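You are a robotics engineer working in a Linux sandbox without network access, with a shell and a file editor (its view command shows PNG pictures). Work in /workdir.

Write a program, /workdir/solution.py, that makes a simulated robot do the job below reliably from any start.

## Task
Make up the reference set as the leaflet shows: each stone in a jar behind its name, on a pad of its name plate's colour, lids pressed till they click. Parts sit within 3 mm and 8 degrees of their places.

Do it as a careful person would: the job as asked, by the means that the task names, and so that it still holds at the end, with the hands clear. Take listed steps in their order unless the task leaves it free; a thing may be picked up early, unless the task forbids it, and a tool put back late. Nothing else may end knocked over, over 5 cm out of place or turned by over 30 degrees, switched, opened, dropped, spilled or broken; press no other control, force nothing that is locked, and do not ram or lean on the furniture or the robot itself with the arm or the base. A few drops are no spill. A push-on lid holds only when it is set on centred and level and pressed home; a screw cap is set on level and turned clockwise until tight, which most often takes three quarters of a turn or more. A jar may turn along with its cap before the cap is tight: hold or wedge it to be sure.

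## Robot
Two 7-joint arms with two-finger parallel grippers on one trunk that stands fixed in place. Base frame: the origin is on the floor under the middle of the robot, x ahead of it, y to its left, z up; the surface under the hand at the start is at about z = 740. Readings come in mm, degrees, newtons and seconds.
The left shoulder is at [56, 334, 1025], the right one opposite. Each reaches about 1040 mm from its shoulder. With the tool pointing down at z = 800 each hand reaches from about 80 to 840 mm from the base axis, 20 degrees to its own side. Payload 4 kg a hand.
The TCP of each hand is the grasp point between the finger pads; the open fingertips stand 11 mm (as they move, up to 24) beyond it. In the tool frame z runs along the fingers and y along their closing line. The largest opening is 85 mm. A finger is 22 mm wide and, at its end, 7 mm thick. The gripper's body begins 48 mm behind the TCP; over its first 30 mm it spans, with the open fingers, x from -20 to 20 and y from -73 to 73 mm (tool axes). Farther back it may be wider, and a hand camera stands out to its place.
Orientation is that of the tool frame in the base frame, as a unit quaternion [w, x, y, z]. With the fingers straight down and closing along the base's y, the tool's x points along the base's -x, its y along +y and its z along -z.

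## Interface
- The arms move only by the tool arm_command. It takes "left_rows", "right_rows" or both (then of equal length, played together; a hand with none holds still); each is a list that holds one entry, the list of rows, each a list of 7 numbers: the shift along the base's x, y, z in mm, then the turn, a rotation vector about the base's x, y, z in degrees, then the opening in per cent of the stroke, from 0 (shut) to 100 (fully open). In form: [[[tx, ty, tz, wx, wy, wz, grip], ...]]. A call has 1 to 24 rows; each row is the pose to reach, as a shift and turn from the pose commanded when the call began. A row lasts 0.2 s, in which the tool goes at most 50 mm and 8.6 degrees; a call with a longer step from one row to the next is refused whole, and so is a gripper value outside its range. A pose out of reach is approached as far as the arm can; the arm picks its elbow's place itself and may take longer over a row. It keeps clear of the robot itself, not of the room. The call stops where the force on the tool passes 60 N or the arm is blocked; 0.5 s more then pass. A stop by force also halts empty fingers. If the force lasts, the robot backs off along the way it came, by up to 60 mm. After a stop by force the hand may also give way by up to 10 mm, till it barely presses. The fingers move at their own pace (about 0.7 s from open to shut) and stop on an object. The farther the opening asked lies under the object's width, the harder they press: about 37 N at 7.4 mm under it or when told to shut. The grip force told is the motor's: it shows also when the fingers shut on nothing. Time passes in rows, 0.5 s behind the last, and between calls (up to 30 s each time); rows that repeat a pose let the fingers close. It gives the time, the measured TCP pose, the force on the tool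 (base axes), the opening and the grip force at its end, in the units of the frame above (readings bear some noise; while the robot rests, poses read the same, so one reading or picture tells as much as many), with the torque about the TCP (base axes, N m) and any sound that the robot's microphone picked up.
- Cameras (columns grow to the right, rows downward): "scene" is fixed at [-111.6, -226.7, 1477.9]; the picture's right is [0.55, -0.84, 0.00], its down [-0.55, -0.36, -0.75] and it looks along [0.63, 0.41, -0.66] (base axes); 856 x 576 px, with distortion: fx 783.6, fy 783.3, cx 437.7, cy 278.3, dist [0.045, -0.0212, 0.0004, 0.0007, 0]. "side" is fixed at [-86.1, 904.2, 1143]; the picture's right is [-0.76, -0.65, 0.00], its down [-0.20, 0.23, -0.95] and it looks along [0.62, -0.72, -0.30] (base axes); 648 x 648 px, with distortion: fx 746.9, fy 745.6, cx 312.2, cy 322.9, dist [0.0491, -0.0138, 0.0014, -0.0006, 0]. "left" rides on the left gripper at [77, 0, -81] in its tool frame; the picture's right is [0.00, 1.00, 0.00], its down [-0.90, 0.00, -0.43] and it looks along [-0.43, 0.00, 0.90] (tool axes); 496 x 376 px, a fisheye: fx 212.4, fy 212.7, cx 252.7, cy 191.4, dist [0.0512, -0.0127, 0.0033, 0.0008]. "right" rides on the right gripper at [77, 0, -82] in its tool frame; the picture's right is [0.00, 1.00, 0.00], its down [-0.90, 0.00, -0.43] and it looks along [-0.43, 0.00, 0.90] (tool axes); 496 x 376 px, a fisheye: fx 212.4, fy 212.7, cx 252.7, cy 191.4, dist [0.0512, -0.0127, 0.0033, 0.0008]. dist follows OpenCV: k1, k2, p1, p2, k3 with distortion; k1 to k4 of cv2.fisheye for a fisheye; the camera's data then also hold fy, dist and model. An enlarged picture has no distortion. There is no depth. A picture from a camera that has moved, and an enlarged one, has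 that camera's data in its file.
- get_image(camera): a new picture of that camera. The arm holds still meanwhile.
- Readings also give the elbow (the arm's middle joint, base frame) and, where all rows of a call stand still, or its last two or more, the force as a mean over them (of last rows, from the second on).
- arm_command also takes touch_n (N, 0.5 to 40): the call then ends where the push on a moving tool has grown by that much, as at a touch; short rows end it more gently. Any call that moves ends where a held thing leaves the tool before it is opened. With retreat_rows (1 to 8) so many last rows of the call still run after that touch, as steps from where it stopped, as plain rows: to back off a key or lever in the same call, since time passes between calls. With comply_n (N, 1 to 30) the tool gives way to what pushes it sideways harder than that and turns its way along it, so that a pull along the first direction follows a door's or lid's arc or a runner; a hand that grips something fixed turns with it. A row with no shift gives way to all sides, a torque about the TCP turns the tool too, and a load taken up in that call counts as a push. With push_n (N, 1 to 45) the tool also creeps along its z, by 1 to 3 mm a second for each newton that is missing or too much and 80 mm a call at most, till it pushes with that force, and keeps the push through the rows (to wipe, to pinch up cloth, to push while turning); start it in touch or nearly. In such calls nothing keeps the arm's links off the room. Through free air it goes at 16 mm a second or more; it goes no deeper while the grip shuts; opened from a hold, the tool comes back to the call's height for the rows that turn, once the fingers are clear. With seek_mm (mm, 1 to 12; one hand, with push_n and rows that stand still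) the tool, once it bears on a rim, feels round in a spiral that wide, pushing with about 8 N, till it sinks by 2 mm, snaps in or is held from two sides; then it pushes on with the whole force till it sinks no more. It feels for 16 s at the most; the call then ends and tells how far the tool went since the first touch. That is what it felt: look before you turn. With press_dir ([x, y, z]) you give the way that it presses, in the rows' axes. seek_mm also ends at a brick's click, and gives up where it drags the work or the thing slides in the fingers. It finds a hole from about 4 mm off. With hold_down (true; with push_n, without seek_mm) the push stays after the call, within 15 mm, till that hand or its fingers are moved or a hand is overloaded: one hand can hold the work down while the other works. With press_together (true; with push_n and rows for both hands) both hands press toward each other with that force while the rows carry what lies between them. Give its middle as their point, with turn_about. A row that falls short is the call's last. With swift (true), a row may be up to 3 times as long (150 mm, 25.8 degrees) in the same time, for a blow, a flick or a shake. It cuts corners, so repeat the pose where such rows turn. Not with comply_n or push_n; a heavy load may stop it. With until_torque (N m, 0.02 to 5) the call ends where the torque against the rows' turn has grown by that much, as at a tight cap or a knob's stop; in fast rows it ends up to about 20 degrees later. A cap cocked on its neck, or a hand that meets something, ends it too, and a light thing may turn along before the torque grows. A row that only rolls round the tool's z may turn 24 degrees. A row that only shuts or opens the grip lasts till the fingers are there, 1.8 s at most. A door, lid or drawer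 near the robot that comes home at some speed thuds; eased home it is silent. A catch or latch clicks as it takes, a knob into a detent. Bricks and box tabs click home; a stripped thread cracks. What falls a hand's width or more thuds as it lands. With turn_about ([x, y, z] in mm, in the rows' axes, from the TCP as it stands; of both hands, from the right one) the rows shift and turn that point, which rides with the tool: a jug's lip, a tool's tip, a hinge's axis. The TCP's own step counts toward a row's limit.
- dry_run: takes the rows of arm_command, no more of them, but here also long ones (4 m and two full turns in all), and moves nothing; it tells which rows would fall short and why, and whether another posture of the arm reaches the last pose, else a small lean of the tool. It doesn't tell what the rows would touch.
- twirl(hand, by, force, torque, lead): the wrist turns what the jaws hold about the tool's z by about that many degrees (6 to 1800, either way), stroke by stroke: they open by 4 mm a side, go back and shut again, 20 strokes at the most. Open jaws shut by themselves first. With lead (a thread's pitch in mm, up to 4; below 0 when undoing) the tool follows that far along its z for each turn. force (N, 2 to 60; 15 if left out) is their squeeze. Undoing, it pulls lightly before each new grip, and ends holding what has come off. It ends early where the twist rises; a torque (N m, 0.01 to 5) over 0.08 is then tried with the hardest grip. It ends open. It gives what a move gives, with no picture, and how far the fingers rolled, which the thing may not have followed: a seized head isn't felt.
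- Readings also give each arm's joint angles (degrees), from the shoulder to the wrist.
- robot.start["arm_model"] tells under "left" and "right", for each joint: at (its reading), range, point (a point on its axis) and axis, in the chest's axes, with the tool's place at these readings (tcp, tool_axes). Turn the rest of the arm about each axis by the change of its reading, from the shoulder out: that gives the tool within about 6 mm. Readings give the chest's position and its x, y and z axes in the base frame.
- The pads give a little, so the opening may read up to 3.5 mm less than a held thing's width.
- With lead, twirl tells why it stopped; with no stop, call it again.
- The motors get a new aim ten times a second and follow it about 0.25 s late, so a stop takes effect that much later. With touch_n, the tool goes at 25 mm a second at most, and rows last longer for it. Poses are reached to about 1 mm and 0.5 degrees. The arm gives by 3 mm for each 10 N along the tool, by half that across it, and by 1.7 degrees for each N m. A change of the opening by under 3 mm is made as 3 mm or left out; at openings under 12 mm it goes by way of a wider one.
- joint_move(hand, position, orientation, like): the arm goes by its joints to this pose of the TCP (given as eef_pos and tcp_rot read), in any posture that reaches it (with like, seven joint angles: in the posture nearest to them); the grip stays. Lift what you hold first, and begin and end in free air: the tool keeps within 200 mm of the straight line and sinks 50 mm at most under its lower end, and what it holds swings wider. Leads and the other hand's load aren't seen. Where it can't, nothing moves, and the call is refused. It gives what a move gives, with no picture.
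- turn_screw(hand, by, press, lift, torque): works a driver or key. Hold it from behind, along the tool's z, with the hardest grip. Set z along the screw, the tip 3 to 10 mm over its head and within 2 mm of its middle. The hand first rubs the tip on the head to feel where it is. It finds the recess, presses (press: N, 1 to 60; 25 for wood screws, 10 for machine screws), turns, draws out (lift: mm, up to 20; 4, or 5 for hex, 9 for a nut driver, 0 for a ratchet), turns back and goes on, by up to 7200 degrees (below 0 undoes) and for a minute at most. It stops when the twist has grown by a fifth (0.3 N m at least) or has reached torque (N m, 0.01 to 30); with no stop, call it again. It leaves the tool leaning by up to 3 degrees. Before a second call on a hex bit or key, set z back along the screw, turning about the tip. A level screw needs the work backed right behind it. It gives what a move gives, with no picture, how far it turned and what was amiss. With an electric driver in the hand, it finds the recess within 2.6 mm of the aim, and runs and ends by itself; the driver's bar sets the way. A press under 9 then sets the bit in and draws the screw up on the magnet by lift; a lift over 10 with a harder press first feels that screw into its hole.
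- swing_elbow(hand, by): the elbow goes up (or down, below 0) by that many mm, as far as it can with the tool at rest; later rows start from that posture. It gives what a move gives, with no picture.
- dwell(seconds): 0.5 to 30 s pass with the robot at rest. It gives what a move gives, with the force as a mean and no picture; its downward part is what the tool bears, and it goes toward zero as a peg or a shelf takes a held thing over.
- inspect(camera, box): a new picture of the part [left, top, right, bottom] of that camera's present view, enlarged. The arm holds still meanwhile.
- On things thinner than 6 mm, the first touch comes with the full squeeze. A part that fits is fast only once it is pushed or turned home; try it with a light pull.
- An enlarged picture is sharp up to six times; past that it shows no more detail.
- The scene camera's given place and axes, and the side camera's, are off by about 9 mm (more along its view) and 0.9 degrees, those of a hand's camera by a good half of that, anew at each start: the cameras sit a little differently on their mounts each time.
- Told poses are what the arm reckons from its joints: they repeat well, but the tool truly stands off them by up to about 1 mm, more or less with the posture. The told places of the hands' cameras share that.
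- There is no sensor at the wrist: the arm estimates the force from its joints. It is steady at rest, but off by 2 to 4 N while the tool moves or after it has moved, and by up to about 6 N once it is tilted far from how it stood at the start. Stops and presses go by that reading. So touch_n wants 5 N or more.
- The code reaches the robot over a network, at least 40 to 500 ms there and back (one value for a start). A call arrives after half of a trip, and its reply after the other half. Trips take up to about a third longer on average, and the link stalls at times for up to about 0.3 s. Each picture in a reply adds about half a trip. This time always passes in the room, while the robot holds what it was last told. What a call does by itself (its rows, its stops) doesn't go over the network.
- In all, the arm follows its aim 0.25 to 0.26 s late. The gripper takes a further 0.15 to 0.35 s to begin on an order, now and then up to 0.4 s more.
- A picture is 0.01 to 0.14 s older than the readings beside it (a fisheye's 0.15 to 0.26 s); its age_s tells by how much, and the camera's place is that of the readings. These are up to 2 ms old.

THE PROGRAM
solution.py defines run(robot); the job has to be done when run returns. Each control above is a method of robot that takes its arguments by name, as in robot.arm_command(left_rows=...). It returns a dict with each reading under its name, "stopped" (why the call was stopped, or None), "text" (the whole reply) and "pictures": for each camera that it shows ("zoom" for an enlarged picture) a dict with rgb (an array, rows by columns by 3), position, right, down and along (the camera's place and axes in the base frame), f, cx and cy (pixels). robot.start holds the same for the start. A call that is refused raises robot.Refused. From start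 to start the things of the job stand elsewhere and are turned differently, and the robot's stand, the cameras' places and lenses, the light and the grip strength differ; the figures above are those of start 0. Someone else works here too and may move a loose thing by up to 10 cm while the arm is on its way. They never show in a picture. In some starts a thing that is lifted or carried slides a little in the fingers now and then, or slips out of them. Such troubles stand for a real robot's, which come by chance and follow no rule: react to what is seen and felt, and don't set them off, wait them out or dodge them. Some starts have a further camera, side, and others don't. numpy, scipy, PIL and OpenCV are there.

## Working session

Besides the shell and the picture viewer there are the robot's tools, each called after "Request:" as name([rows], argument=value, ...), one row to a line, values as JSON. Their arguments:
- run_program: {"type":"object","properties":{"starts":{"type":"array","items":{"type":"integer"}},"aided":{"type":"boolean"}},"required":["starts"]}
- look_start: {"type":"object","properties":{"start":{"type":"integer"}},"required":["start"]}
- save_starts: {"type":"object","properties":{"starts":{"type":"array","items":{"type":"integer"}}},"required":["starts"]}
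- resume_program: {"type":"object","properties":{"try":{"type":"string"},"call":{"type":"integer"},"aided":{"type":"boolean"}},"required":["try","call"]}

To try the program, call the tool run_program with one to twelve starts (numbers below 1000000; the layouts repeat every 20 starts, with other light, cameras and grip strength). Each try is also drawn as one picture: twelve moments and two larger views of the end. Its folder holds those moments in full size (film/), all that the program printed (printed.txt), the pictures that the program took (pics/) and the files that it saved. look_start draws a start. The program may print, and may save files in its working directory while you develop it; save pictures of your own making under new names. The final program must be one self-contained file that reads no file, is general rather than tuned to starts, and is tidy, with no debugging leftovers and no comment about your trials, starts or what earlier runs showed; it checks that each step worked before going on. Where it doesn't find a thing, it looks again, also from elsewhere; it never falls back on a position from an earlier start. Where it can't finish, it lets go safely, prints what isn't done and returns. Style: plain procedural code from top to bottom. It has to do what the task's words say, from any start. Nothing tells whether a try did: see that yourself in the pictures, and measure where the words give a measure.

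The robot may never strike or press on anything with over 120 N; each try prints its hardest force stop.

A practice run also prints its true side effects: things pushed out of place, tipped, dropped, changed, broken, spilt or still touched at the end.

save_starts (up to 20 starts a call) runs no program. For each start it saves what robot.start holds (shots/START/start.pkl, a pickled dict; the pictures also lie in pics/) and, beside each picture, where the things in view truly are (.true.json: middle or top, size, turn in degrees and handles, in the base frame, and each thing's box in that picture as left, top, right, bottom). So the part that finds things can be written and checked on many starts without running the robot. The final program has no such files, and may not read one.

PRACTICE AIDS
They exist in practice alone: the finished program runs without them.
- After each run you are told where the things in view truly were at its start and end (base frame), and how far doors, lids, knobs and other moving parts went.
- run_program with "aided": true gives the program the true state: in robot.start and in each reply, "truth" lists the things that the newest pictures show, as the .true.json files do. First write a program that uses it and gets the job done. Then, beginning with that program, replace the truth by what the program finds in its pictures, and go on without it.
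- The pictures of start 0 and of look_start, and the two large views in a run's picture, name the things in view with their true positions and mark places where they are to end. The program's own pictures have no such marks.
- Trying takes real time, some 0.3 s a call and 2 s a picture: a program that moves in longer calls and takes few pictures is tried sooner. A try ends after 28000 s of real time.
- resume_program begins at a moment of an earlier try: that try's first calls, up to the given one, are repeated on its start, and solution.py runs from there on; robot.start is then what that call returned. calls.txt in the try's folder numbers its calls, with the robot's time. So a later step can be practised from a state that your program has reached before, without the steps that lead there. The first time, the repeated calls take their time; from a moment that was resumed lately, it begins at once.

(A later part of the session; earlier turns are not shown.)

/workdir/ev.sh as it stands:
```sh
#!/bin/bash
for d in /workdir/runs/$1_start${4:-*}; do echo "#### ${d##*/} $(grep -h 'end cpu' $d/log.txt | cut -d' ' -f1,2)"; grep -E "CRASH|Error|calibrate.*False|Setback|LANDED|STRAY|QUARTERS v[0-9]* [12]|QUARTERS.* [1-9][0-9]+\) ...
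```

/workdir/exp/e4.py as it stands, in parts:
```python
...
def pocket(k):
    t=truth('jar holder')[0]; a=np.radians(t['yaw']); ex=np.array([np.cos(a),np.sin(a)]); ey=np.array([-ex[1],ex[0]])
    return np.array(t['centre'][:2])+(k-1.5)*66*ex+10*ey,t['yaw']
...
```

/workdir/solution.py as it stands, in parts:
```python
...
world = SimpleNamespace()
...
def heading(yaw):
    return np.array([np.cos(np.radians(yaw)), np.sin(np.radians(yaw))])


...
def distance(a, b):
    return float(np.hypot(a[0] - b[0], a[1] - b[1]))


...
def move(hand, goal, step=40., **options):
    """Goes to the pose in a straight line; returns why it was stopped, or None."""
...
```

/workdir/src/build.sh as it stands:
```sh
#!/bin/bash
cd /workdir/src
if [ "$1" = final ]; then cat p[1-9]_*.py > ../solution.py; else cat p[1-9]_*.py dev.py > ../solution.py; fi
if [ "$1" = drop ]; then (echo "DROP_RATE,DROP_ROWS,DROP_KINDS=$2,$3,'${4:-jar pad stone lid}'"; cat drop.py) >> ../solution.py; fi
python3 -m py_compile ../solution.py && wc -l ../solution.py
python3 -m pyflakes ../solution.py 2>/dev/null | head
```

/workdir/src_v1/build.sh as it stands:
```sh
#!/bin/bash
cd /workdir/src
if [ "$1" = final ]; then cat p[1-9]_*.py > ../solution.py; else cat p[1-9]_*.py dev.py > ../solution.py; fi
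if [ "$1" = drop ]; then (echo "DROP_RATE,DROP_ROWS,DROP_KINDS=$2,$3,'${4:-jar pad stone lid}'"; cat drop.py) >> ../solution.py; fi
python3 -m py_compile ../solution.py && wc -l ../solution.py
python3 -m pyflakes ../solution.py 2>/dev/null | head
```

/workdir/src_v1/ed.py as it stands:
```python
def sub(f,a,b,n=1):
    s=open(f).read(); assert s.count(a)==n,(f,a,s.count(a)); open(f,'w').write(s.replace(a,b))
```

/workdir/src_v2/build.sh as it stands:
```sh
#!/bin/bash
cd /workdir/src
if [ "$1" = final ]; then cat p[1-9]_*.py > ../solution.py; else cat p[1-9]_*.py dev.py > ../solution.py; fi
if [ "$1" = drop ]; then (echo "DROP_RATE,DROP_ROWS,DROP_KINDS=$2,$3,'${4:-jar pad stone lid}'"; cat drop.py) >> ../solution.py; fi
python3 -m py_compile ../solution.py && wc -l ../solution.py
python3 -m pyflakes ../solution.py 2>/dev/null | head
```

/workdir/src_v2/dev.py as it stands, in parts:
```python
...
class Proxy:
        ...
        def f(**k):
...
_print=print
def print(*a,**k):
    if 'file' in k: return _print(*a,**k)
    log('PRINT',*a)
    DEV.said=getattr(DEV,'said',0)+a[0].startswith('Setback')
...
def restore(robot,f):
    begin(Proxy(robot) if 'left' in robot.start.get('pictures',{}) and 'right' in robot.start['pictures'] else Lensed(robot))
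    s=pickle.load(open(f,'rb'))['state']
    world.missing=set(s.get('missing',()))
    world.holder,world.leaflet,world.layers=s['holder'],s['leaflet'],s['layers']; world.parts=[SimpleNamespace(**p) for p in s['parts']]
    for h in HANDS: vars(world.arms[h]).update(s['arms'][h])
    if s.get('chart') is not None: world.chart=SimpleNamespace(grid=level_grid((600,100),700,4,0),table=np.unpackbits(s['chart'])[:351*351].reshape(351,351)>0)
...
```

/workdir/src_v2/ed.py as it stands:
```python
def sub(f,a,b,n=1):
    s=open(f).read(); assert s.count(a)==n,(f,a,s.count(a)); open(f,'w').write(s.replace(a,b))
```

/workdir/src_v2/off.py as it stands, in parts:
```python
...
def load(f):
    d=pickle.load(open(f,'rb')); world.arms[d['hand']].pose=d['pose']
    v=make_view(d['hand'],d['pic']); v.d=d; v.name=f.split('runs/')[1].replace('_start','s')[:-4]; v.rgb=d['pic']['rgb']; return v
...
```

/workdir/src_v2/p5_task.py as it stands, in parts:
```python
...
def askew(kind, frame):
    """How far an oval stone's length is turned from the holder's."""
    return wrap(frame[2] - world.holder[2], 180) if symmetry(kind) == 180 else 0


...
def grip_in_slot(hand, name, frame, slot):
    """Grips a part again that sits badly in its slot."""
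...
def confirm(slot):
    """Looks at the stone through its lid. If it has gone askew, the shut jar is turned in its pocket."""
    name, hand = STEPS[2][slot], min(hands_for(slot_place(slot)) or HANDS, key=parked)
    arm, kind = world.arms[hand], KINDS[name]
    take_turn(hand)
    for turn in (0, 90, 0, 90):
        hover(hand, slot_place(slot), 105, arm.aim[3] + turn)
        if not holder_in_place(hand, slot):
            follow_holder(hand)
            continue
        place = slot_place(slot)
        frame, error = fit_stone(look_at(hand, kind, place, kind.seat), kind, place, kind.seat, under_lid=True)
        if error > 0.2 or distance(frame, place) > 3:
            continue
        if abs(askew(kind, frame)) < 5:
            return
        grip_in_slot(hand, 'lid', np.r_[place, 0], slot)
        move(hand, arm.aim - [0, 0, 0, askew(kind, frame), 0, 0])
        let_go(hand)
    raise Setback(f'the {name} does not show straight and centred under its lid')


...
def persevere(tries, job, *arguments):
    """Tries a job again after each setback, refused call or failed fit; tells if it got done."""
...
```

View /workdir/v/a.png

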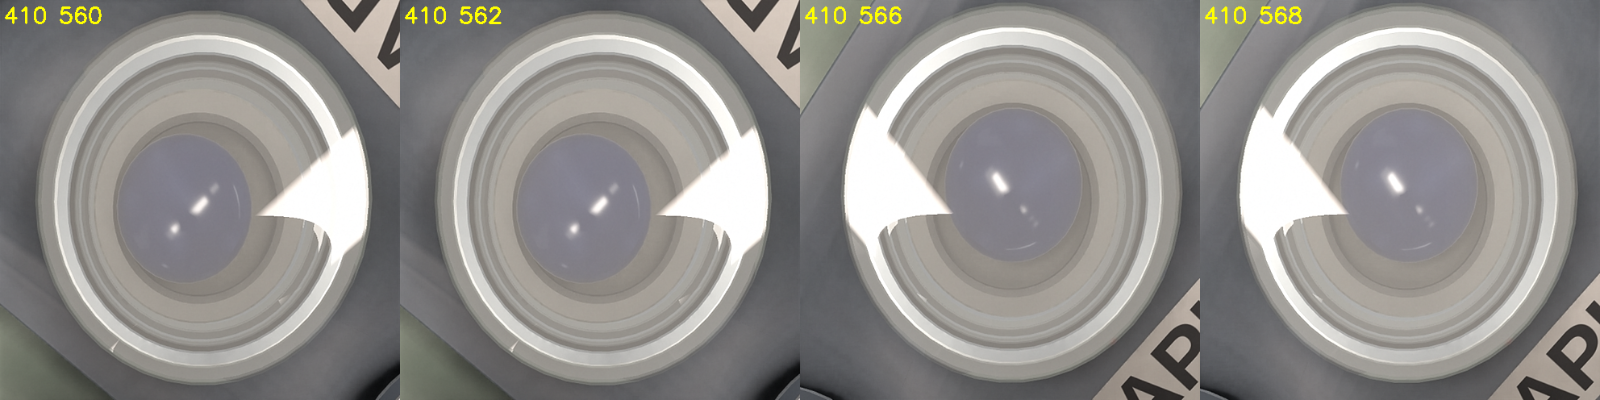

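```bash
cd /workdir/src; python3 - <<'E'
from ed import sub
sub('p5_task.py','''    """Looks at the stone through its lid. If it has gone askew, the shut jar is turned in its pocket."""''','''    """Looks at the stone through its lid. If it has shifted, the shut jar is turned and slid in its pocket to suit."""''')
sub('p5_task.py','''        if error > 0.2 or distance(frame, place) > 3:
            continue
        if abs(askew(kind, frame)) < 5:
            return
        grip_in_slot(hand, 'lid', np.r_[place, 0], slot)
        move(hand, arm.aim - [0, 0, 0, askew(kind, frame), 0, 0])
''','''        if error > 0.2 or distance(frame, place) > 5:
            continue
        if sits_right(name, frame, slot):
            return
        grip_in_slot(hand, 'lid', np.r_[place, 0], slot)
        move(hand, arm.aim - np.r_[0.5 * (frame[:2] - place), 0, askew(kind, frame), 0, 0])
''')
E
awk 'length>120{print FILENAME": "FNR": "length}' p[1-5]_*.py; ./build.sh; ls ../runs/044_start410 | grep -E "v14[3-9]"; python3 -c "
import pickle;print(pickle.load(open('/workdir/runs/044_start410/v145_confirm.pkl','rb'))['call'])"
cat >> ../solution.py <<'E'
def run(robot):
    restore(robot,'/workdir/runs/044_start410/v145_confirm.pkl')
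    world.layers=[4]*4
    _print([persevere(2,confirm,s) for s in range(4)])
    global sits_right
    ok=sits_right; seen=set()
    def sits_right(n,f,s):
        if s in seen: return ok(n,f,s)
        seen.add(s); f[:2]+=2*heading(90*s+30); return False
    _print([persevere(2,confirm,s) for s in range(4)])
    persevere(3,withdraw)
E
```

```text
1670 ../solution.py
v143_look.pkl
v144_look.pkl
v145_look.pkl
v146_look.pkl
v147_look.pkl
v148_look.pkl
v149_look.pklTraceback (most recent call last):
  File "<string>", line 2, in <module>
    import pickle;print(pickle.load(open('/workdir/runs/044_start410/v145_confirm.pkl','rb'))['call'])
                                    ~~~~^^^^^^^^^^^^^^^^^^^^^^^^^^^^^^^^^^^^^^^^^^^^^^^^^^^^
FileNotFoundError: [Errno 2] No such file or directory: '/workdir/runs/044_start410/v145_confirm.pkl'
```

Request:
resume_program(try="044_start410", call=520)

```text
start 410: the program crashed; ended at 726 s after 3 calls; force stops 0; side effects: none; picture: runs/045_start410/film.png
truly, at the start (base frame, mm): jar holder middle [437.0, 203.0, 752.0], turned 9.0 degrees; gem jar middle [437.0, 342.0, 751.0], turned -68.0 degrees; jar pad middle [634.0, 234.0, 751.0], turned -100.0 degrees; jade stone middle [436.0, -40.0, 746.0], turned -141.0 degrees; gem jar middle [491.0, 452.0, 751.0], turned -84.0 degrees; jar pad middle [555.0, 356.0, 751.0], turned -112.0 degrees; amber stone middle [455.0, 38.0, 746.0], turned -44.0 degrees; gem jar middle [636.0, 390.0, 751.0], turned -108.0 degrees; jar pad middle [602.0, 4.0, 751.0], turned 128.0 degrees; lapis stone middle [612.0, -48.0, 745.0], turned 74.0 degrees; gem jar middle [611.0, 479.0, 751.0], turned -67.0 degrees; jar pad middle [638.0, 143.0, 751.0], turned -72.0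 degrees; agate stone middle [468.0, -90.0, 746.0], turned -8.0 degrees; jar lid middle [428.0, -183.0, 752.0], turned -89.0 degrees; jar lid middle [538.0, -189.0, 752.0], turned -91.0 degrees; jar lid middle [633.0, -117.0, 752.0], turned -108.0 degrees
truly, at the end (base frame, mm): jar holder middle [437.0, 203.0, 752.0], turned 9.0 degrees; gem jar middle [338.0, 198.0, 767.0], turned 31.0 degrees; jar pad middle [338.0, 197.0, 771.0], turned -167.0 degrees; jade stone middle [337.0, 198.0, 784.0], turned 10.0 degrees; gem jar middle [403.0, 208.0, 767.0], turned -45.0 degrees; jar pad middle [403.0, 207.0, 771.0], turned -82.0 degrees; amber stone middle [402.0, 207.0, 784.0], turned 9.0 degrees; gem jar middle [468.0, 219.0, 767.0], turned 153.0 degrees; jar pad middle [468.0, 220.0, 771.0], turned 49.0 degrees; lapis stone middle [469.0, 220.0, 783.0], turned -44.0 degrees; gem jar middle [534.0, 229.0, 767.0], turned -68.0 degrees; jar pad middle [533.0, 229.0, 771.0], turned -71.0 degrees; agate stone middle [534.0, 229.0, 784.0], turned 9.0 degrees; jar lid middle [468.0, 219.0, 784.0], turned 138.0 degrees; jar lid middle [534.0, 229.0, 784.0], turned -116.0 degrees; jar lid middle [338.0, 198.0, 784.0], turned 81.0 degrees
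Traceback (most recent call last):
  File "solution.py", line 1672, in run
    restore(robot,'/workdir/runs/044_start410/v145_confirm.pkl')
    ~~~~~~~^^^^^^^^^^^^^^^^^^^^^^^^^^^^^^^^^^^^^^^^^^^^^^^^^^^^^
  File "solution.py", line 1664, in restore
    s=pickle.load(open(f,'rb'))['state']
                  ~~~~^^^^^^^^
FileNotFoundError: [Errno 2] No such file or directory: '/workdir/runs/044_start410/v145_confirm.pkl'
```

```bash
cd /workdir; sed -i 's/v145_confirm/v145_look/' solution.py; python3 -c "
import pickle;print(pickle.load(open('/workdir/runs/044_start410/v145_look.pkl','rb'))['call'])"
```

```text
520
```

Request:
resume_program(try="044_start410", call=520)

```text
start 410: the program ran to its end; ended at 851 s after 101 calls; force stops 0; side effects: none; picture: runs/046_start410/film.png
truly, at the start (base frame, mm): jar holder middle [437.0, 203.0, 752.0], turned 9.0 degrees; gem jar middle [437.0, 342.0, 751.0], turned -68.0 degrees; jar pad middle [634.0, 234.0, 751.0], turned -100.0 degrees; jade stone middle [436.0, -40.0, 746.0], turned -141.0 degrees; gem jar middle [491.0, 452.0, 751.0], turned -84.0 degrees; jar pad middle [555.0, 356.0, 751.0], turned -112.0 degrees; amber stone middle [455.0, 38.0, 746.0], turned -44.0 degrees; gem jar middle [636.0, 390.0, 751.0], turned -108.0 degrees; jar pad middle [602.0, 4.0, 751.0], turned 128.0 degrees; lapis stone middle [612.0, -48.0, 745.0], turned 74.0 degrees; gem jar middle [611.0, 479.0, 751.0], turned -67.0 degrees; jar pad middle [638.0, 143.0, 751.0], turned -72.0 degrees; agate stone middle [468.0, -90.0, 746.0], turned -8.0 degrees; jar lid middle [428.0, -183.0, 752.0], turned -89.0 degrees; jar lid middle [538.0, -189.0, 752.0], turned -91.0 degrees; jar lid middle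 [633.0, -117.0, 752.0], turned -108.0 degrees
truly, at the end (base frame, mm): jar holder middle [437.0, 203.0, 752.0], turned 9.0 degrees; gem jar middle [337.0, 197.0, 767.0], turned 31.0 degrees; jar pad middle [337.0, 196.0, 771.0], turned -166.0 degrees; jade stone middle [337.0, 197.0, 784.0], turned 10.0 degrees; gem jar middle [403.0, 207.0, 767.0], turned -45.0 degrees; jar pad middle [403.0, 207.0, 771.0], turned -82.0 degrees; amber stone middle [402.0, 207.0, 784.0], turned 9.0 degrees; gem jar middle [467.0, 219.0, 767.0], turned 154.0 degrees; jar pad middle [468.0, 219.0, 771.0], turned 50.0 degrees; lapis stone middle [469.0, 220.0, 783.0], turned -44.0 degrees; gem jar middle [533.0, 230.0, 767.0], turned -68.0 degrees; jar pad middle [532.0, 230.0, 771.0], turned -72.0 degrees; agate stone middle [533.0, 230.0, 784.0], turned 9.0 degrees; jar lid middle [467.0, 219.0, 784.0], turned 139.0 degrees; jar lid middle [533.0, 230.0, 784.0], turned -117.0 degrees; jar lid middle [337.0, 197.0, 784.0], turned 81.0 degrees
[True, True, True, True]
[True, True, True, True]
```

```bash
cd /workdir; cp final_v2.py solution.py; grep -E "UNDER|TAKE|grip|stopped|heard" runs/046_start410/log.txt | sed 's/array//g; s/np.float64//g' | cut -c1-120; ls runs/043_start410/pics | grep -E "^38[0-9]|^39[0-3]" | grep png | tr '\n' ' '
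```

```text
725.5 #2    UNDER v2 (([-0.33,  0.87]), (0.6)) 0.04
727.5 #5    UNDER v4 (([-0.59, -0.44]), (-0.7)) 0.15
729.2 #8    UNDER v6 (([1.47, 1.87]), 0) 0.04
729.2 #8  TAKE OUT [467.46 219.22   0.  ]
739.5 #14  grip h60.4 gap 46.0/23.9 F[0.1, -1.0, 4.3] [0.04 0.  ]
747.0 #20    UNDER v8 (([0.55, 1.03]), 0) 0.04
748.7 #23    UNDER v10 (([ 0.18, -0.26]), (-0.2)) 0.02
751.0 #26    UNDER v12 (([-0.43,  0.65]), (0.3)) 0.05
751.0 #26  TAKE OUT [337.52 197.28   0.  ]
761.4 #32  grip h61.2 gap 46.0/26.1 F[0.5, 0.3, 2.2] [0.12 0.  ]
768.5 #38    UNDER v14 (([-1.02, -0.7 ]), (0.6)) 0.04
770.3 #41    UNDER v16 (([-0.46, -0.91]), (0.1)) 0.05
770.3 #41  TAKE OUT [402.45 207.98   0.  ]
779.9 #47  grip h61.3 gap 46.0/24.0 F[-0.5, 1.3, 2.7] [-0.08  0.  ]
791.2 #54    UNDER v18 (([-0.22, -0.62]), (-0.3)) 0.13
793.0 #57    UNDER v20 (([0.92, 1.27]), 0) 0.03
793.0 #57  TAKE OUT [467.76 219.1    0.  ]
802.6 #63  grip h60.7 gap 45.6/23.2 F[0.4, -0.6, 1.8] [0.19 0.  ]
810.1 #69    UNDER v22 (([1.4 , 1.71]), 0) 0.04
810.1 #69  TAKE OUT [467.64 218.71   0.  ]
820.7 #75  grip h61.0 gap 46.0/23.5 F[1.0, -0.5, 1.7] [0.08 0.  ]
826.2 #81    UNDER v24 (([0.99, 1.32]), 0) 0.03
828.0 #84    UNDER v26 (([ 0.47, -0.02]), (-0.0)) 0.03
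828.0 #84  TAKE OUT [532.87 229.89   0.  ]
837.6 #90  grip h60.7 gap 45.2/22.0 F[0.1, 0.8, 3.2] [-0.4  0. ]
845.2 #96    UNDER v28 (([-0.48,  0.13]), (-0.5)) 0.02
381_zoom.png 384_zoom.png 388_zoom.png 389_zoom.png 392_zoom.png 
```

```bash
cd /workdir/src; ./build.sh final; cp ../solution.py ../final_v3.py; rm -rf /workdir/src_v3; cp -r /workdir/src /workdir/src_v3; diff ../final_v2.py ../solution.py
```

```text
1566 ../solution.py
1497c1497
<     """Looks at the stone through its lid. If it has gone askew, the shut jar is turned in its pocket."""
---
>     """Looks at the stone through its lid. If it has shifted, the shut jar is turned and slid in its pocket to suit."""
1508c1508
<         if error > 0.2 or distance(frame, place) > 3:
---
>         if error > 0.2 or distance(frame, place) > 5:
1510c1510
<         if abs(askew(kind, frame)) < 5:
---
>         if sits_right(name, frame, slot):
1513c1513
<         move(hand, arm.aim - [0, 0, 0, askew(kind, frame), 0, 0])
---
>         move(hand, arm.aim - np.r_[0.5 * (frame[:2] - place), 0, askew(kind, frame), 0, 0])
```

Request:
run_program(starts=[610,633,645,662,683,707,729,751,776,798])

```text
start 610: the program ran to its end; ended at 925 s after 613 calls; force stops 0; side effects: none; picture: runs/047_start610/film.png
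truly, at the start (base frame, mm): jar holder middle [437.0, 204.0, 752.0], turned 9.0 degrees; gem jar middle [437.0, 342.0, 751.0], turned -68.0 degrees; jar pad middle [634.0, 234.0, 751.0], turned -100.0 degrees; jade stone middle [436.0, -40.0, 746.0], turned -141.0 degrees; gem jar middle [491.0, 453.0, 751.0], turned -84.0 degrees; jar pad middle [555.0, 356.0, 751.0], turned -112.0 degrees; amber stone middle [455.0, 38.0, 746.0], turned -44.0 degrees; gem jar middle [636.0, 390.0, 751.0], turned -108.0 degrees; jar pad middle [602.0, 5.0, 751.0], turned 128.0 degrees; lapis stone middle [612.0, -48.0, 745.0], turned 74.0 degrees; gem jar middle [611.0, 480.0, 751.0], turned -67.0 degrees; jar pad middle [638.0, 144.0, 751.0], turned -72.0 degrees; agate stone middle [468.0, -89.0, 746.0], turned -8.0 degrees; jar lid middle [428.0, -183.0, 752.0], turned -89.0 degrees; jar lid middle [538.0, -189.0, 752.0], turned -91.0 degrees; jar lid middle [633.0, -117.0, 752.0], turned -108.0 degrees
truly, at the end (base frame, mm): jar holder middle [437.0, 204.0, 752.0], turned 9.0 degrees; gem jar middle [338.0, 198.0, 767.0], turned 32.0 degrees; jar pad middle [338.0, 197.0, 771.0], turned -146.0 degrees; jade stone middle [338.0, 197.0, 784.0], turned 11.0 degrees; gem jar middle [403.0, 209.0, 767.0], turned -44.0 degrees; jar pad middle [403.0, 209.0, 771.0], turned -77.0 degrees; amber stone middle [403.0, 209.0, 784.0], turned 9.0 degrees; gem jar middle [468.0, 219.0, 767.0], turned 151.0 degrees; jar pad middle [467.0, 219.0, 771.0], turned 48.0 degrees; lapis stone middle [467.0, 220.0, 783.0], turned -55.0 degrees; gem jar middle [533.0, 230.0, 767.0], turned -68.0 degrees; jar pad middle [532.0, 230.0, 771.0], turned -71.0 degrees; agate stone middle [533.0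, 230.0, 784.0], turned 9.0 degrees; jar lid middle [468.0, 219.0, 784.0], turned 50.0 degrees; jar lid middle [533.0, 230.0, 784.0], turned -168.0 degrees; jar lid middle [338.0, 198.0, 784.0], turned -130.0 degrees
Setback: the right hand was stopped: stopped in row 4 (right hand): the held thing left the tool; the commanded pose is now the measured one
JADE: done
AMBER: done
LAPIS: done
AGATE: done

start 633: the program ran to its end; ended at 765 s after 499 calls; force stops 0; side effects: none; picture: runs/047_start633/film.png
truly, at the start (base frame, mm): jar holder middle [444.0, 146.0, 752.0], turned -81.0 degrees; gem jar middle [460.0, 329.0, 751.0], turned -94.0 degrees; jar pad middle [548.0, 152.0, 751.0], turned -120.0 degrees; jade stone middle [621.0, -12.0, 746.0], turned -132.0 degrees; gem jar middle [393.0, 376.0, 751.0], turned -77.0 degrees; jar pad middle [635.0, 202.0, 751.0], turned -78.0 degrees; amber stone middle [427.0, -33.0, 746.0], turned 145.0 degrees; gem jar middle [565.0, 255.0, 751.0], turned -66.0 degrees; jar pad middle [576.0, 82.0, 751.0], turned -92.0 degrees; lapis stone middle [575.0, 27.0, 745.0], turned -25.0 degrees; gem jar middle [607.0, 432.0, 751.0], turned -51.0 degrees; jar pad middle [643.0, 128.0, 751.0], turned 87.0 degrees; agate stone middle [476.0, -121.0, 746.0], turned -33.0 degrees; jar lid middle [497.0, -235.0, 752.0], turned -54.0 degrees; jar lid middle [570.0, -195.0, 752.0], turned -90.0 degrees; jar lid middle [677.0, -155.0, 752.0], turned -120.0 degrees
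truly, at the end (base frame, mm): jar holder middle [444.0, 146.0, 752.0], turned -81.0 degrees; gem jar middle [438.0, 245.0, 767.0], turned -96.0 degrees; jar pad middle [438.0, 245.0, 771.0], turned -132.0 degrees; jade stone middle [438.0, 245.0, 784.0], turned -81.0 degrees; gem jar middle [460.0, 115.0, 767.0], turned -78.0 degrees; jar pad middle [449.0, 179.0, 771.0], turned -77.0 degrees; amber stone middle [449.0, 180.0, 784.0], turned 100.0 degrees; gem jar middle [449.0, 180.0, 767.0], turned -57.0 degrees; jar pad middle [459.0, 116.0, 771.0], turned -136.0 degrees; lapis stone middle [460.0, 115.0, 783.0], turned -137.0 degrees; gem jar middle [469.0, 49.0, 767.0], turned -53.0 degrees; jar pad middle [469.0, 49.0, 771.0], turned 76.0 degrees; agate stone middle [469.0, 48.0, 784.0], turned -82.0 degrees; jar lid middle [469.0, 49.0, 784.0], turned -54.0 degrees; jar lid middle [438.0, 245.0, 784.0], turned -101.0 degrees; jar lid middle [449.0, 180.0, 784.0], turned -111.0 degrees
JADE: done
AMBER: done
LAPIS: done
AGATE: done

start 645: the program ran to its end; ended at 706 s after 524 calls; force stops 0; side effects: none; picture: runs/047_start645/film.png
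truly, at the start (base frame, mm): jar holder middle [483.0, 92.0, 752.0], turned 167.0 degrees; gem jar middle [554.0, 257.0, 751.0], turned 22.0 degrees; jar pad middle [617.0, 245.0, 751.0], turned -90.0 degrees; jade stone middle [624.0, -145.0, 746.0], turned -89.0 degrees; gem jar middle [476.0, 350.0, 751.0], turned -90.0 degrees; jar pad middle [679.0, 187.0, 751.0], turned -99.0 degrees; amber stone middle [580.0, -46.0, 746.0], turned -57.0 degrees; gem jar middle [558.0, 343.0, 751.0], turned 177.0 degrees; jar pad middle [671.0, 29.0, 751.0], turned -100.0 degrees; lapis stone middle [582.0, -94.0, 745.0], turned -28.0 degrees; gem jar middle [678.0, 401.0, 751.0], turned -87.0 degrees; jar pad middle [669.0, 85.0, 751.0], turned 154.0 degrees; agate stone middle [535.0, -20.0, 746.0], turned -27.0 degrees; jar lid middle [474.0, -114.0, 752.0], turned -91.0 degrees; jar lid middle [556.0, -244.0, 752.0], turned -81.0 degrees; jar lid middle [699.0, -133.0, 752.0], turned -111.0 degrees
truly, at the end (base frame, mm): jar holder middle [483.0, 92.0, 752.0], turned 167.0 degrees; gem jar middle [577.0, 60.0, 767.0], turned -20.0 degrees; jar pad middle [577.0, 60.0, 771.0], turned 54.0 degrees; jade stone middle [578.0, 59.0, 784.0], turned -13.0 degrees; gem jar middle [449.0, 89.0, 767.0], turned 98.0 degrees; jar pad middle [385.0, 105.0, 771.0], turned -103.0 degrees; amber stone middle [514.0, 74.0, 784.0], turned -13.0 degrees; gem jar middle [514.0, 74.0, 767.0], turned 144.0 degrees; jar pad middle [450.0, 89.0, 771.0], turned 37.0 degrees; lapis stone middle [449.0, 89.0, 783.0], turned -158.0 degrees; gem jar middle [385.0, 105.0, 767.0], turned -90.0 degrees; jar pad middle [513.0, 74.0, 771.0], turned 64.0 degrees; agate stone middle [385.0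, 104.0, 784.0], turned -13.0 degrees; jar lid middle [449.0, 89.0, 784.0], turned 166.0 degrees; jar lid middle [514.0, 74.0, 784.0], turned -84.0 degrees; jar lid middle [577.0, 60.0, 784.0], turned 27.0 degrees
JADE: done
AMBER: done
LAPIS: done
AGATE: done

start 662: the program ran to its end; ended at 667 s after 488 calls; force stops 0; side effects: none; picture: runs/047_start662/film.png
truly, at the start (base frame, mm): jar holder middle [529.0, 70.0, 752.0], turned -85.0 degrees; gem jar middle [491.0, 278.0, 751.0], turned -69.0 degrees; jar pad middle [623.0, 115.0, 751.0], turned 49.0 degrees; jade stone middle [536.0, -213.0, 746.0], turned -120.0 degrees; gem jar middle [393.0, 288.0, 751.0], turned -92.0 degrees; jar pad middle [644.0, 171.0, 751.0], turned -102.0 degrees; amber stone middle [533.0, -158.0, 746.0], turned -82.0 degrees; gem jar middle [579.0, 277.0, 751.0], turned 147.0 degrees; jar pad middle [642.0, -52.0, 751.0], turned -99.0 degrees; lapis stone middle [430.0, -35.0, 745.0], turned -14.0 degrees; gem jar middle [544.0, 371.0, 751.0], turned -126.0 degrees; jar pad middle [621.0, 57.0, 751.0], turned -92.0 degrees; agate stone middle [561.0, -121.0, 746.0], turned 6.0 degrees; jar lid middle [420.0, -118.0, 752.0], turned -113.0 degrees; jar lid middle [575.0, -289.0, 752.0], turned -109.0 degrees; jar lid middle [622.0, -198.0, 752.0], turned -79.0 degrees
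truly, at the end (base frame, mm): jar holder middle [529.0, 70.0, 752.0], turned -85.0 degrees; gem jar middle [531.0, 169.0, 767.0], turned -64.0 degrees; jar pad middle [531.0, 170.0, 771.0], turned -25.0 degrees; jade stone middle [532.0, 169.0, 784.0], turned -85.0 degrees; gem jar middle [549.0, -27.0, 767.0], turned -86.0 degrees; jar pad middle [537.0, 104.0, 771.0], turned -100.0 degrees; amber stone middle [537.0, 103.0, 784.0], turned -85.0 degrees; gem jar middle [537.0, 104.0, 767.0], turned 162.0 degrees; jar pad middle [542.0, 38.0, 771.0], turned -175.0 degrees; lapis stone middle [543.0, 38.0, 783.0], turned 40.0 degrees; gem jar middle [542.0, 38.0, 767.0], turned -131.0 degrees; jar pad middle [549.0, -27.0, 771.0], turned -119.0 degrees; agate stone middle [549.0, -28.0, 784.0], turned -84.0 degrees; jar lid middle [549.0, -27.0, 784.0], turned -108.0 degrees; jar lid middle [537.0, 104.0, 784.0], turned -114.0 degrees; jar lid middle [531.0, 169.0, 784.0], turned -34.0 degrees
Setback: the white pad is not where it was seen
JADE: done
AMBER: done
LAPIS: done
AGATE: done

start 683: the program ran to its end; ended at 920 s after 572 calls; force stops 0; side effects: none; picture: runs/047_start683/film.png
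truly, at the start (base frame, mm): jar holder middle [630.0, 209.0, 752.0], turned -90.0 degrees; gem jar middle [497.0, 328.0, 751.0], turned -64.0 degrees; jar pad middle [712.0, 291.0, 751.0], turned 101.0 degrees; jade stone middle [691.0, 24.0, 746.0], turned -119.0 degrees; gem jar middle [523.0, 496.0, 751.0], turned -111.0 degrees; jar pad middle [709.0, 405.0, 751.0], turned -77.0 degrees; amber stone middle [524.0, 179.0, 746.0], turned -75.0 degrees; gem jar middle [642.0, 434.0, 751.0], turned 152.0 degrees; jar pad middle [725.0, 149.0, 751.0], turned -91.0 degrees; lapis stone middle [648.0, -3.0, 745.0], turned -38.0 degrees; gem jar middle [727.0, 536.0, 751.0], turned -86.0 degrees; jar pad middle [720.0, 215.0, 751.0], turned -56.0 degrees; agate stone middle [528.0, 6.0, 746.0], turned -6.0 degrees; jar lid middle [472.0, 10.0, 752.0], turned -88.0 degrees; jar lid middle [606.0, -75.0, 752.0], turned 96.0 degrees; jar lid middle [715.0, -58.0, 752.0], turned -65.0 degrees
truly, at the end (base frame, mm): jar holder middle [590.0, 254.0, 752.0], turned -88.0 degrees; gem jar middle [600.0, 287.0, 767.0], turned -42.0 degrees; jar pad middle [601.0, 222.0, 771.0], turned 23.0 degrees; jade stone middle [597.0, 354.0, 784.0], turned -89.0 degrees; gem jar middle [601.0, 221.0, 767.0], turned 91.0 degrees; jar pad middle [603.0, 156.0, 771.0], turned -168.0 degrees; amber stone middle [598.0, 287.0, 784.0], turned -88.0 degrees; gem jar middle [598.0, 353.0, 767.0], turned 154.0 degrees; jar pad middle [597.0, 353.0, 771.0], turned -87.0 degrees; lapis stone middle [601.0, 221.0, 783.0], turned -120.0 degrees; gem jar middle [603.0, 155.0, 767.0], turned 26.0 degrees; jar pad middle [599.0, 288.0, 771.0], turned -105.0 degrees; agate stone middle [603.0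, 156.0, 784.0], turned 92.0 degrees; jar lid middle [598.0, 353.0, 784.0], turned -126.0 degrees; jar lid middle [600.0, 287.0, 784.0], turned 87.0 degrees; jar lid middle [603.0, 155.0, 784.0], turned -88.0 degrees
JADE: done
AMBER: done
LAPIS: done
AGATE: done

start 707: the program ran to its end; ended at 2268 s after 1397 calls; force stops 0; side effects: none; picture: runs/047_start707/film.png
truly, at the start (base frame, mm): jar holder middle [373.0, 182.0, 752.0], turned -171.0 degrees; gem jar middle [393.0, 343.0, 751.0], turned -108.0 degrees; jar pad middle [581.0, 135.0, 751.0], turned -120.0 degrees; jade stone middle [616.0, -36.0, 746.0], turned -107.0 degrees; gem jar middle [472.0, 383.0, 751.0], turned -77.0 degrees; jar pad middle [553.0, 245.0, 751.0], turned -86.0 degrees; amber stone middle [442.0, 77.0, 746.0], turned -46.0 degrees; gem jar middle [581.0, 330.0, 751.0], turned -87.0 degrees; jar pad middle [632.0, 78.0, 751.0], turned -76.0 degrees; lapis stone middle [470.0, 2.0, 745.0], turned -9.0 degrees; gem jar middle [561.0, 394.0, 751.0], turned -82.0 degrees; jar pad middle [610.0, 197.0, 751.0], turned -47.0 degrees; agate stone middle [349.0, -15.0, 746.0], turned 12.0 degrees; jar lid middle [483.0, -195.0, 752.0], turned -87.0 degrees; jar lid middle [570.0, -244.0, 752.0], turned -109.0 degrees; jar lid middle [656.0, -150.0, 752.0], turned -60.0 degrees
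truly, at the end (base frame, mm): jar holder middle [373.0, 182.0, 752.0], turned -171.0 degrees; gem jar middle [473.0, 188.0, 767.0], turned -148.0 degrees; jar pad middle [473.0, 187.0, 771.0], turned -124.0 degrees; jade stone middle [474.0, 188.0, 784.0], turned -171.0 degrees; gem jar middle [407.0, 176.0, 767.0], turned -107.0 degrees; jar pad middle [407.0, 177.0, 771.0], turned -101.0 degrees; amber stone middle [408.0, 177.0, 784.0], turned -172.0 degrees; gem jar middle [342.0, 167.0, 767.0], turned 71.0 degrees; jar pad middle [343.0, 167.0, 771.0], turned 106.0 degrees; lapis stone middle [319.0, -499.0, 727.0], turned -86.0 degrees; gem jar middle [277.0, 157.0, 767.0], turned -93.0 degrees; jar pad middle [277.0, 157.0, 771.0], turned -62.0 degrees; agate stone middle [277.0, 156.0, 784.0], turned 8.0 degrees; jar lid middle [483.0, -195.0, 752.0], turned -87.0 degrees; jar lid middle [570.0, -244.0, 752.0], turned -109.0 degrees; jar lid middle [656.0, -150.0, 752.0], turned -60.0 degrees
Setback: the left hand was stopped: stopped in row 19 (left hand): the held thing left the tool; the commanded pose is now the measured one
Setback: no lapis is in sight and in reach
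Setback: no lapis is in sight and in reach
Setback: no lapis is in sight and in reach
Setback: no lapis is in sight and in reach
Setback: no lapis is in sight and in reach
Setback: no lapis is in sight and in reach
Setback: no lapis is in sight and in reach
Setback: no lapis is in sight and in reach
Setback: no lapis is in sight and in reach
Setback: no lapis is in sight and in reach
Setback: no lapis is in sight and in reach
Setback: no lapis is in sight and in reach
Setback: no lapis is in sight and in reach
JADE: not done, lacks lid
AMBER: not done, lacks lid
LAPIS: not done, lacks lapis, lid
AGATE: not done, lacks lid

start 729: the program ran to its end; ended at 792 s after 543 calls; force stops 0; side effects: none; picture: runs/047_start729/film.png
truly, at the start (base frame, mm): jar holder middle [490.0, 65.0, 752.0], turned -103.0 degrees; gem jar middle [464.0, 269.0, 751.0], turned -96.0 degrees; jar pad middle [632.0, 112.0, 751.0], turned -77.0 degrees; jade stone middle [555.0, -190.0, 746.0], turned 160.0 degrees; gem jar middle [395.0, 356.0, 751.0], turned -116.0 degrees; jar pad middle [633.0, 210.0, 751.0], turned -84.0 degrees; amber stone middle [459.0, -115.0, 746.0], turned -109.0 degrees; gem jar middle [583.0, 272.0, 751.0], turned -104.0 degrees; jar pad middle [618.0, 2.0, 751.0], turned -93.0 degrees; lapis stone middle [542.0, -112.0, 745.0], turned -22.0 degrees; gem jar middle [506.0, 352.0, 751.0], turned -62.0 degrees; jar pad middle [603.0, 55.0, 751.0], turned -79.0 degrees; agate stone middle [401.0, -135.0, 746.0], turned -20.0 degrees; jar lid middle [424.0, -207.0, 752.0], turned -77.0 degrees; jar lid middle [495.0, -287.0, 752.0], turned -156.0 degrees; jar lid middle [723.0, -142.0, 752.0], turned -97.0 degrees
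truly, at the end (base frame, mm): jar holder middle [533.0, 101.0, 752.0], turned -104.0 degrees; gem jar middle [550.0, 131.0, 767.0], turned -90.0 degrees; jar pad middle [566.0, 195.0, 771.0], turned -92.0 degrees; jade stone middle [567.0, 196.0, 784.0], turned 76.0 degrees; gem jar middle [519.0, 3.0, 767.0], turned -120.0 degrees; jar pad middle [550.0, 131.0, 771.0], turned -70.0 degrees; amber stone middle [550.0, 131.0, 784.0], turned -104.0 degrees; gem jar middle [567.0, 195.0, 767.0], turned -127.0 degrees; jar pad middle [536.0, 67.0, 771.0], turned -179.0 degrees; lapis stone middle [536.0, 66.0, 783.0], turned -118.0 degrees; gem jar middle [536.0, 67.0, 767.0], turned -65.0 degrees; jar pad middle [520.0, 2.0, 771.0], turned -93.0 degrees; agate stone middle [520.0, 3.0, 784.0], turned 76.0 degrees; jar lid middle [567.0, 195.0, 784.0], turned -120.0 degrees; jar lid middle [536.0, 67.0, 784.0], turned -160.0 degrees; jar lid middle [519.0, 3.0, 784.0], turned -100.0 degrees
Setback: the fingers did not get a steady hold of the black pad
JADE: done
AMBER: done
LAPIS: done
AGATE: done

start 751: the program ran to its end; ended at 745 s after 515 calls; force stops 0; side effects: none; picture: runs/047_start751/film.png
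truly, at the start (base frame, mm): jar holder middle [413.0, 92.0, 752.0], turned -162.0 degrees; gem jar middle [470.0, 270.0, 751.0], turned -92.0 degrees; jar pad middle [616.0, 171.0, 751.0], turned -89.0 degrees; jade stone middle [576.0, -113.0, 746.0], turned -113.0 degrees; gem jar middle [361.0, 335.0, 751.0], turned -56.0 degrees; jar pad middle [608.0, 240.0, 751.0], turned -20.0 degrees; amber stone middle [465.0, -51.0, 746.0], turned -47.0 degrees; gem jar middle [536.0, 277.0, 751.0], turned -78.0 degrees; jar pad middle [534.0, -55.0, 751.0], turned -125.0 degrees; lapis stone middle [629.0, -86.0, 745.0], turned -17.0 degrees; gem jar middle [556.0, 429.0, 751.0], turned -62.0 degrees; jar pad middle [617.0, 31.0, 751.0], turned -80.0 degrees; agate stone middle [420.0, -84.0, 746.0], turned -96.0 degrees; jar lid middle [413.0, -215.0, 752.0], turned -53.0 degrees; jar lid middle [515.0, -225.0, 752.0], turned -100.0 degrees; jar lid middle [685.0, -134.0, 752.0], turned -105.0 degrees
truly, at the end (base frame, mm): jar holder middle [342.0, 52.0, 752.0], turned -161.0 degrees; gem jar middle [440.0, 75.0, 767.0], turned -143.0 degrees; jar pad middle [439.0, 75.0, 771.0], turned -99.0 degrees; jade stone middle [440.0, 75.0, 784.0], turned -161.0 degrees; gem jar middle [315.0, 32.0, 767.0], turned 133.0 degrees; jar pad middle [377.0, 53.0, 771.0], turned -54.0 degrees; amber stone middle [378.0, 53.0, 784.0], turned -162.0 degrees; gem jar middle [377.0, 53.0, 767.0], turned -109.0 degrees; jar pad middle [314.0, 32.0, 771.0], turned 74.0 degrees; lapis stone middle [315.0, 32.0, 783.0], turned 110.0 degrees; gem jar middle [253.0, 10.0, 767.0], turned 37.0 degrees; jar pad middle [253.0, 11.0, 771.0], turned 19.0 degrees; agate stone middle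 [252.0, 11.0, 784.0], turned 19.0 degrees; jar lid middle [315.0, 32.0, 784.0], turned -154.0 degrees; jar lid middle [253.0, 10.0, 784.0], turned -110.0 degrees; jar lid middle [440.0, 75.0, 784.0], turned -66.0 degrees
JADE: done
AMBER: done
LAPIS: done
AGATE: done

start 776: the program ran to its end; ended at 3359 s after 1730 calls; force stops 2, the hardest at 60 N; side effects: none; picture: runs/047_start776/film.png
truly, at the start (base frame, mm): jar holder middle [442.0, 102.0, 752.0], turned 4.0 degrees; gem jar middle [480.0, 222.0, 751.0], turned -76.0 degrees; jar pad middle [619.0, 172.0, 751.0], turned -70.0 degrees; jade stone middle [494.0, -57.0, 746.0], turned -88.0 degrees; gem jar middle [493.0, 392.0, 751.0], turned -44.0 degrees; jar pad middle [696.0, 151.0, 751.0], turned -116.0 degrees; amber stone middle [539.0, -113.0, 746.0], turned -83.0 degrees; gem jar middle [629.0, 284.0, 751.0], turned -110.0 degrees; jar pad middle [677.0, 21.0, 751.0], turned -109.0 degrees; lapis stone middle [636.0, -142.0, 745.0], turned -15.0 degrees; gem jar middle [683.0, 391.0, 751.0], turned -116.0 degrees; jar pad middle [682.0, 93.0, 751.0], turned -109.0 degrees; agate stone middle [634.0, -182.0, 746.0], turned -25.0 degrees; jar lid middle [403.0, -201.0, 752.0], turned 40.0 degrees; jar lid middle [526.0, -236.0, 752.0], turned -64.0 degrees; jar lid middle [682.0, -244.0, 752.0], turned 132.0 degrees
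truly, at the end (base frame, mm): jar holder middle [388.0, 134.0, 752.0], turned 4.0 degrees; gem jar middle [480.0, 222.0, 751.0], turned -76.0 degrees; jar pad middle [619.0, 172.0, 751.0], turned -70.0 degrees; jade stone middle [494.0, -57.0, 746.0], turned -88.0 degrees; gem jar middle [302.0, 8.0, 751.0], turned 159.0 degrees; jar pad middle [696.0, 151.0, 751.0], turned -116.0 degrees; amber stone middle [539.0, -113.0, 746.0], turned -83.0 degrees; gem jar middle [373.0, 257.0, 751.0], turned -51.0 degrees; jar pad middle [677.0, 21.0, 751.0], turned -109.0 degrees; lapis stone middle [636.0, -142.0, 745.0], turned -15.0 degrees; gem jar middle [308.0, 129.0, 776.0], turned -59.0 degrees; jar pad middle [682.0, 93.0, 751.0], turned -109.0 degrees; agate stone middle [634.0, -182.0, 746.0], turned -25.0 degrees; jar lid middle [403.0, -201.0, 752.0], turned 40.0 degrees; jar lid middle [526.0, -236.0, 752.0], turned -64.0 degrees; jar lid middle [682.0, -244.0, 752.0], turned 132.0 degrees
rs did not get a steady hold of the jar
Setback: the fingers did not get a steady hold of the jar
Setback: the fingers did not get a steady hold of the jar
Setback: the fingers did not get a steady hold of the jar
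Setback: the fingers did not get a steady hold of the jar
Setback: the fingers did not get a steady hold of the jar
Setback: the fingers did not get a steady hold of the jar
Setback: the fingers did not get a steady hold of the jar
Setback: the fingers did not get a steady hold of the jar
Setback: the fingers did not get a steady hold of the jar
Setback: the fingers did not get a steady hold of the jar
Setback: the fingers did not get a steady hold of the jar
Setback: the fingers did not get a steady hold of the jar
Setback: the fingers did not get a steady hold of the jar
Setback: the fingers did not get a steady hold of the jar
Setback: the fingers did not get a steady hold of the jar
Setback: the fingers did not get a steady hold of the jar
Setback: the fingers did not get a steady hold of the jar
Setback: the fingers did not get a steady hold of the jar
Setback: the fingers did not get a steady hold of the jar
Setback: the fingers did not get a steady hold of the jar
Setback: the fingers did not get a steady hold of the jar
Setback: the fingers did not get a steady hold of the jar
Setback: the fingers did not get a steady hold of the jar
Setback: the fingers did not get a steady hold of the jar
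Setback: the fingers did not get a steady hold of the jar
Setback: the fingers did not get a steady hold of the jar
Setback: the fingers did not get a steady hold of the jar
Setback: the fingers did not get a steady hold of the jar
Setback: the fingers did not get a steady hold of the jar
Setback: the fingers did not get a steady hold of the jar
Setback: the fingers did not get a steady hold of the jar
Setback: the fingers did not get a steady hold of the jar
Setback: the fingers did not get a steady hold of the jar
Setback: the fingers did not get a steady hold of the jar
Setback: the fingers did not get a steady hold of the jar
Setback: the fingers did not get a steady hold of the jar
Setback: the fingers did not get a steady hold of the jar
Setback: the fingers did not get a steady hold of the jar
Setback: the fingers did not get a steady hold of the jar
JADE: not done, lacks jar, white pad, jade, lid
AMBER: not done, lacks jar, black pad, amber, lid
LAPIS: not done, lacks jar, white pad, lapis, lid
AGATE: not done, lacks jar, black pad, agate, lid

start 798: the program ran to its end; ended at 729 s after 529 calls; force stops 0; side effects: none; picture: runs/047_start798/film.png
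truly, at the start (base frame, mm): jar holder middle [450.0, 80.0, 752.0], turned 84.0 degrees; gem jar middle [591.0, 212.0, 751.0], turned -95.0 degrees; jar pad middle [585.0, 127.0, 751.0], turned -86.0 degrees; jade stone middle [475.0, -116.0, 746.0], turned -139.0 degrees; gem jar middle [537.0, 295.0, 751.0], turned -113.0 degrees; jar pad middle [665.0, 155.0, 751.0], turned 91.0 degrees; amber stone middle [516.0, -98.0, 746.0], turned -93.0 degrees; gem jar middle [660.0, 278.0, 751.0], turned -81.0 degrees; jar pad middle [583.0, -88.0, 751.0], turned -97.0 degrees; lapis stone middle [687.0, -98.0, 745.0], turned -45.0 degrees; gem jar middle [713.0, 381.0, 751.0], turned -127.0 degrees; jar pad middle [688.0, 67.0, 751.0], turned -146.0 degrees; agate stone middle [529.0, -205.0, 746.0], turned -63.0 degrees; jar lid middle [544.0, -287.0, 752.0], turned -91.0 degrees; jar lid middle [616.0, -271.0, 752.0], turned -76.0 degrees; jar lid middle [748.0, -180.0, 752.0], turned -75.0 degrees
truly, at the end (base frame, mm): jar holder middle [450.0, 80.0, 752.0], turned 84.0 degrees; gem jar middle [430.0, -17.0, 767.0], turned 78.0 degrees; jar pad middle [444.0, 113.0, 771.0], turned -163.0 degrees; jade stone middle [430.0, -17.0, 784.0], turned -96.0 degrees; gem jar middle [437.0, 49.0, 767.0], turned -99.0 degrees; jar pad middle [437.0, 49.0, 771.0], turned 90.0 degrees; amber stone middle [437.0, 48.0, 784.0], turned -96.0 degrees; gem jar middle [444.0, 113.0, 767.0], turned -179.0 degrees; jar pad middle [430.0, -17.0, 771.0], turned -1.0 degrees; lapis stone middle [443.0, 114.0, 783.0], turned 147.0 degrees; gem jar middle [450.0, 179.0, 767.0], turned -103.0 degrees; jar pad middle [451.0, 179.0, 771.0], turned -38.0 degrees; agate stone middle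 [450.0, 179.0, 784.0], turned 84.0 degrees; jar lid middle [430.0, -17.0, 784.0], turned -107.0 degrees; jar lid middle [437.0, 49.0, 784.0], turned -72.0 degrees; jar lid middle [444.0, 113.0, 784.0], turned -120.0 degrees
Setback: the fingers did not get a steady hold of the jar
Setback: the jar is not where it was seen
Setback: the fingers did not get a steady hold of the black pad
JADE: done
AMBER: done
LAPIS: done
AGATE: done
```

```bash
cd /workdir/runs/047_start776; uniq -c printed.txt | cut -c1-200; ls pics | grep png | sed -n '1,75p' | tr '\n' ' '
```

```text
      1 Setback: the jar is not in its place
      1 Setback: the left hand was stopped: stopped in row 11 (left hand): the force on the tool passed its limit at 60 N (the readings are from after the stop); the commanded pose is now the measured
      1 Setback: the jar is not in its place
      1 Setback: the jar would not go into its place
      1 Setback: the jar is not in its place
      1 Setback: the fingers did not get a steady hold of the jar
      1 Setback: the jar is not in its place
      1 Setback: the jar is no longer in the hand
      7 Setback: the fingers did not get a steady hold of the jar
      1 Setback: the jar is no longer in the hand
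     40 Setback: the fingers did not get a steady hold of the jar
      1 JADE: not done, lacks jar, white pad, jade, lid
      1 AMBER: not done, lacks jar, black pad, amber, lid
      1 LAPIS: not done, lacks jar, white pad, lapis, lid
      1 AGATE: not done, lacks jar, black pad, agate, lid
000_left.png 000_right.png 000_scene.png 000_side.png 009_zoom.png 012_zoom.png 014_zoom.png 017_zoom.png 021_zoom.png 023_zoom.png 026_zoom.png 028_zoom.png 032_zoom.png 036_zoom.png 039_zoom.png 042_zoom.png 045_zoom.png 048_zoom.png 052_zoom.png 055_zoom.png 058_zoom.png 073_zoom.png 076_zoom.png 079_zoom.png 082_zoom.png 085_zoom.png 088_zoom.png 091_zoom.png 094_zoom.png 1000_zoom.png 1001_zoom.png 1003_zoom.png 1004_zoom.png 1007_zoom.png 1009_zoom.png 1011_zoom.png 1024_zoom.png 1027_zoom.png 1028_zoom.png 1030_zoom.png 1031_zoom.png 1034_zoom.png 1036_zoom.png 1038_zoom.png 1050_zoom.png 1053_zoom.png 1054_zoom.png 1056_zoom.png 1057_zoom.png 1063_zoom.png 1065_zoom.png 1068_zoom.png 1080_zoom.png 1083_zoom.png 1084_zoom.png 1086_zoom.png 1087_zoom.png 108_zoom.png 1090_zoom.png 1092_zoom.png 1094_zoom.png 1106_zoom.png 1109_zoom.png 1110_zoom.png 1112_zoom.png 1113_zoom.png 1116_zoom.png 1118_zoom.png 1120_zoom.png 112_zoom.png 1133_zoom.png 1136_zoom.png 1137_zoom.png 1139_zoom.png 1140_zoom.png 
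```

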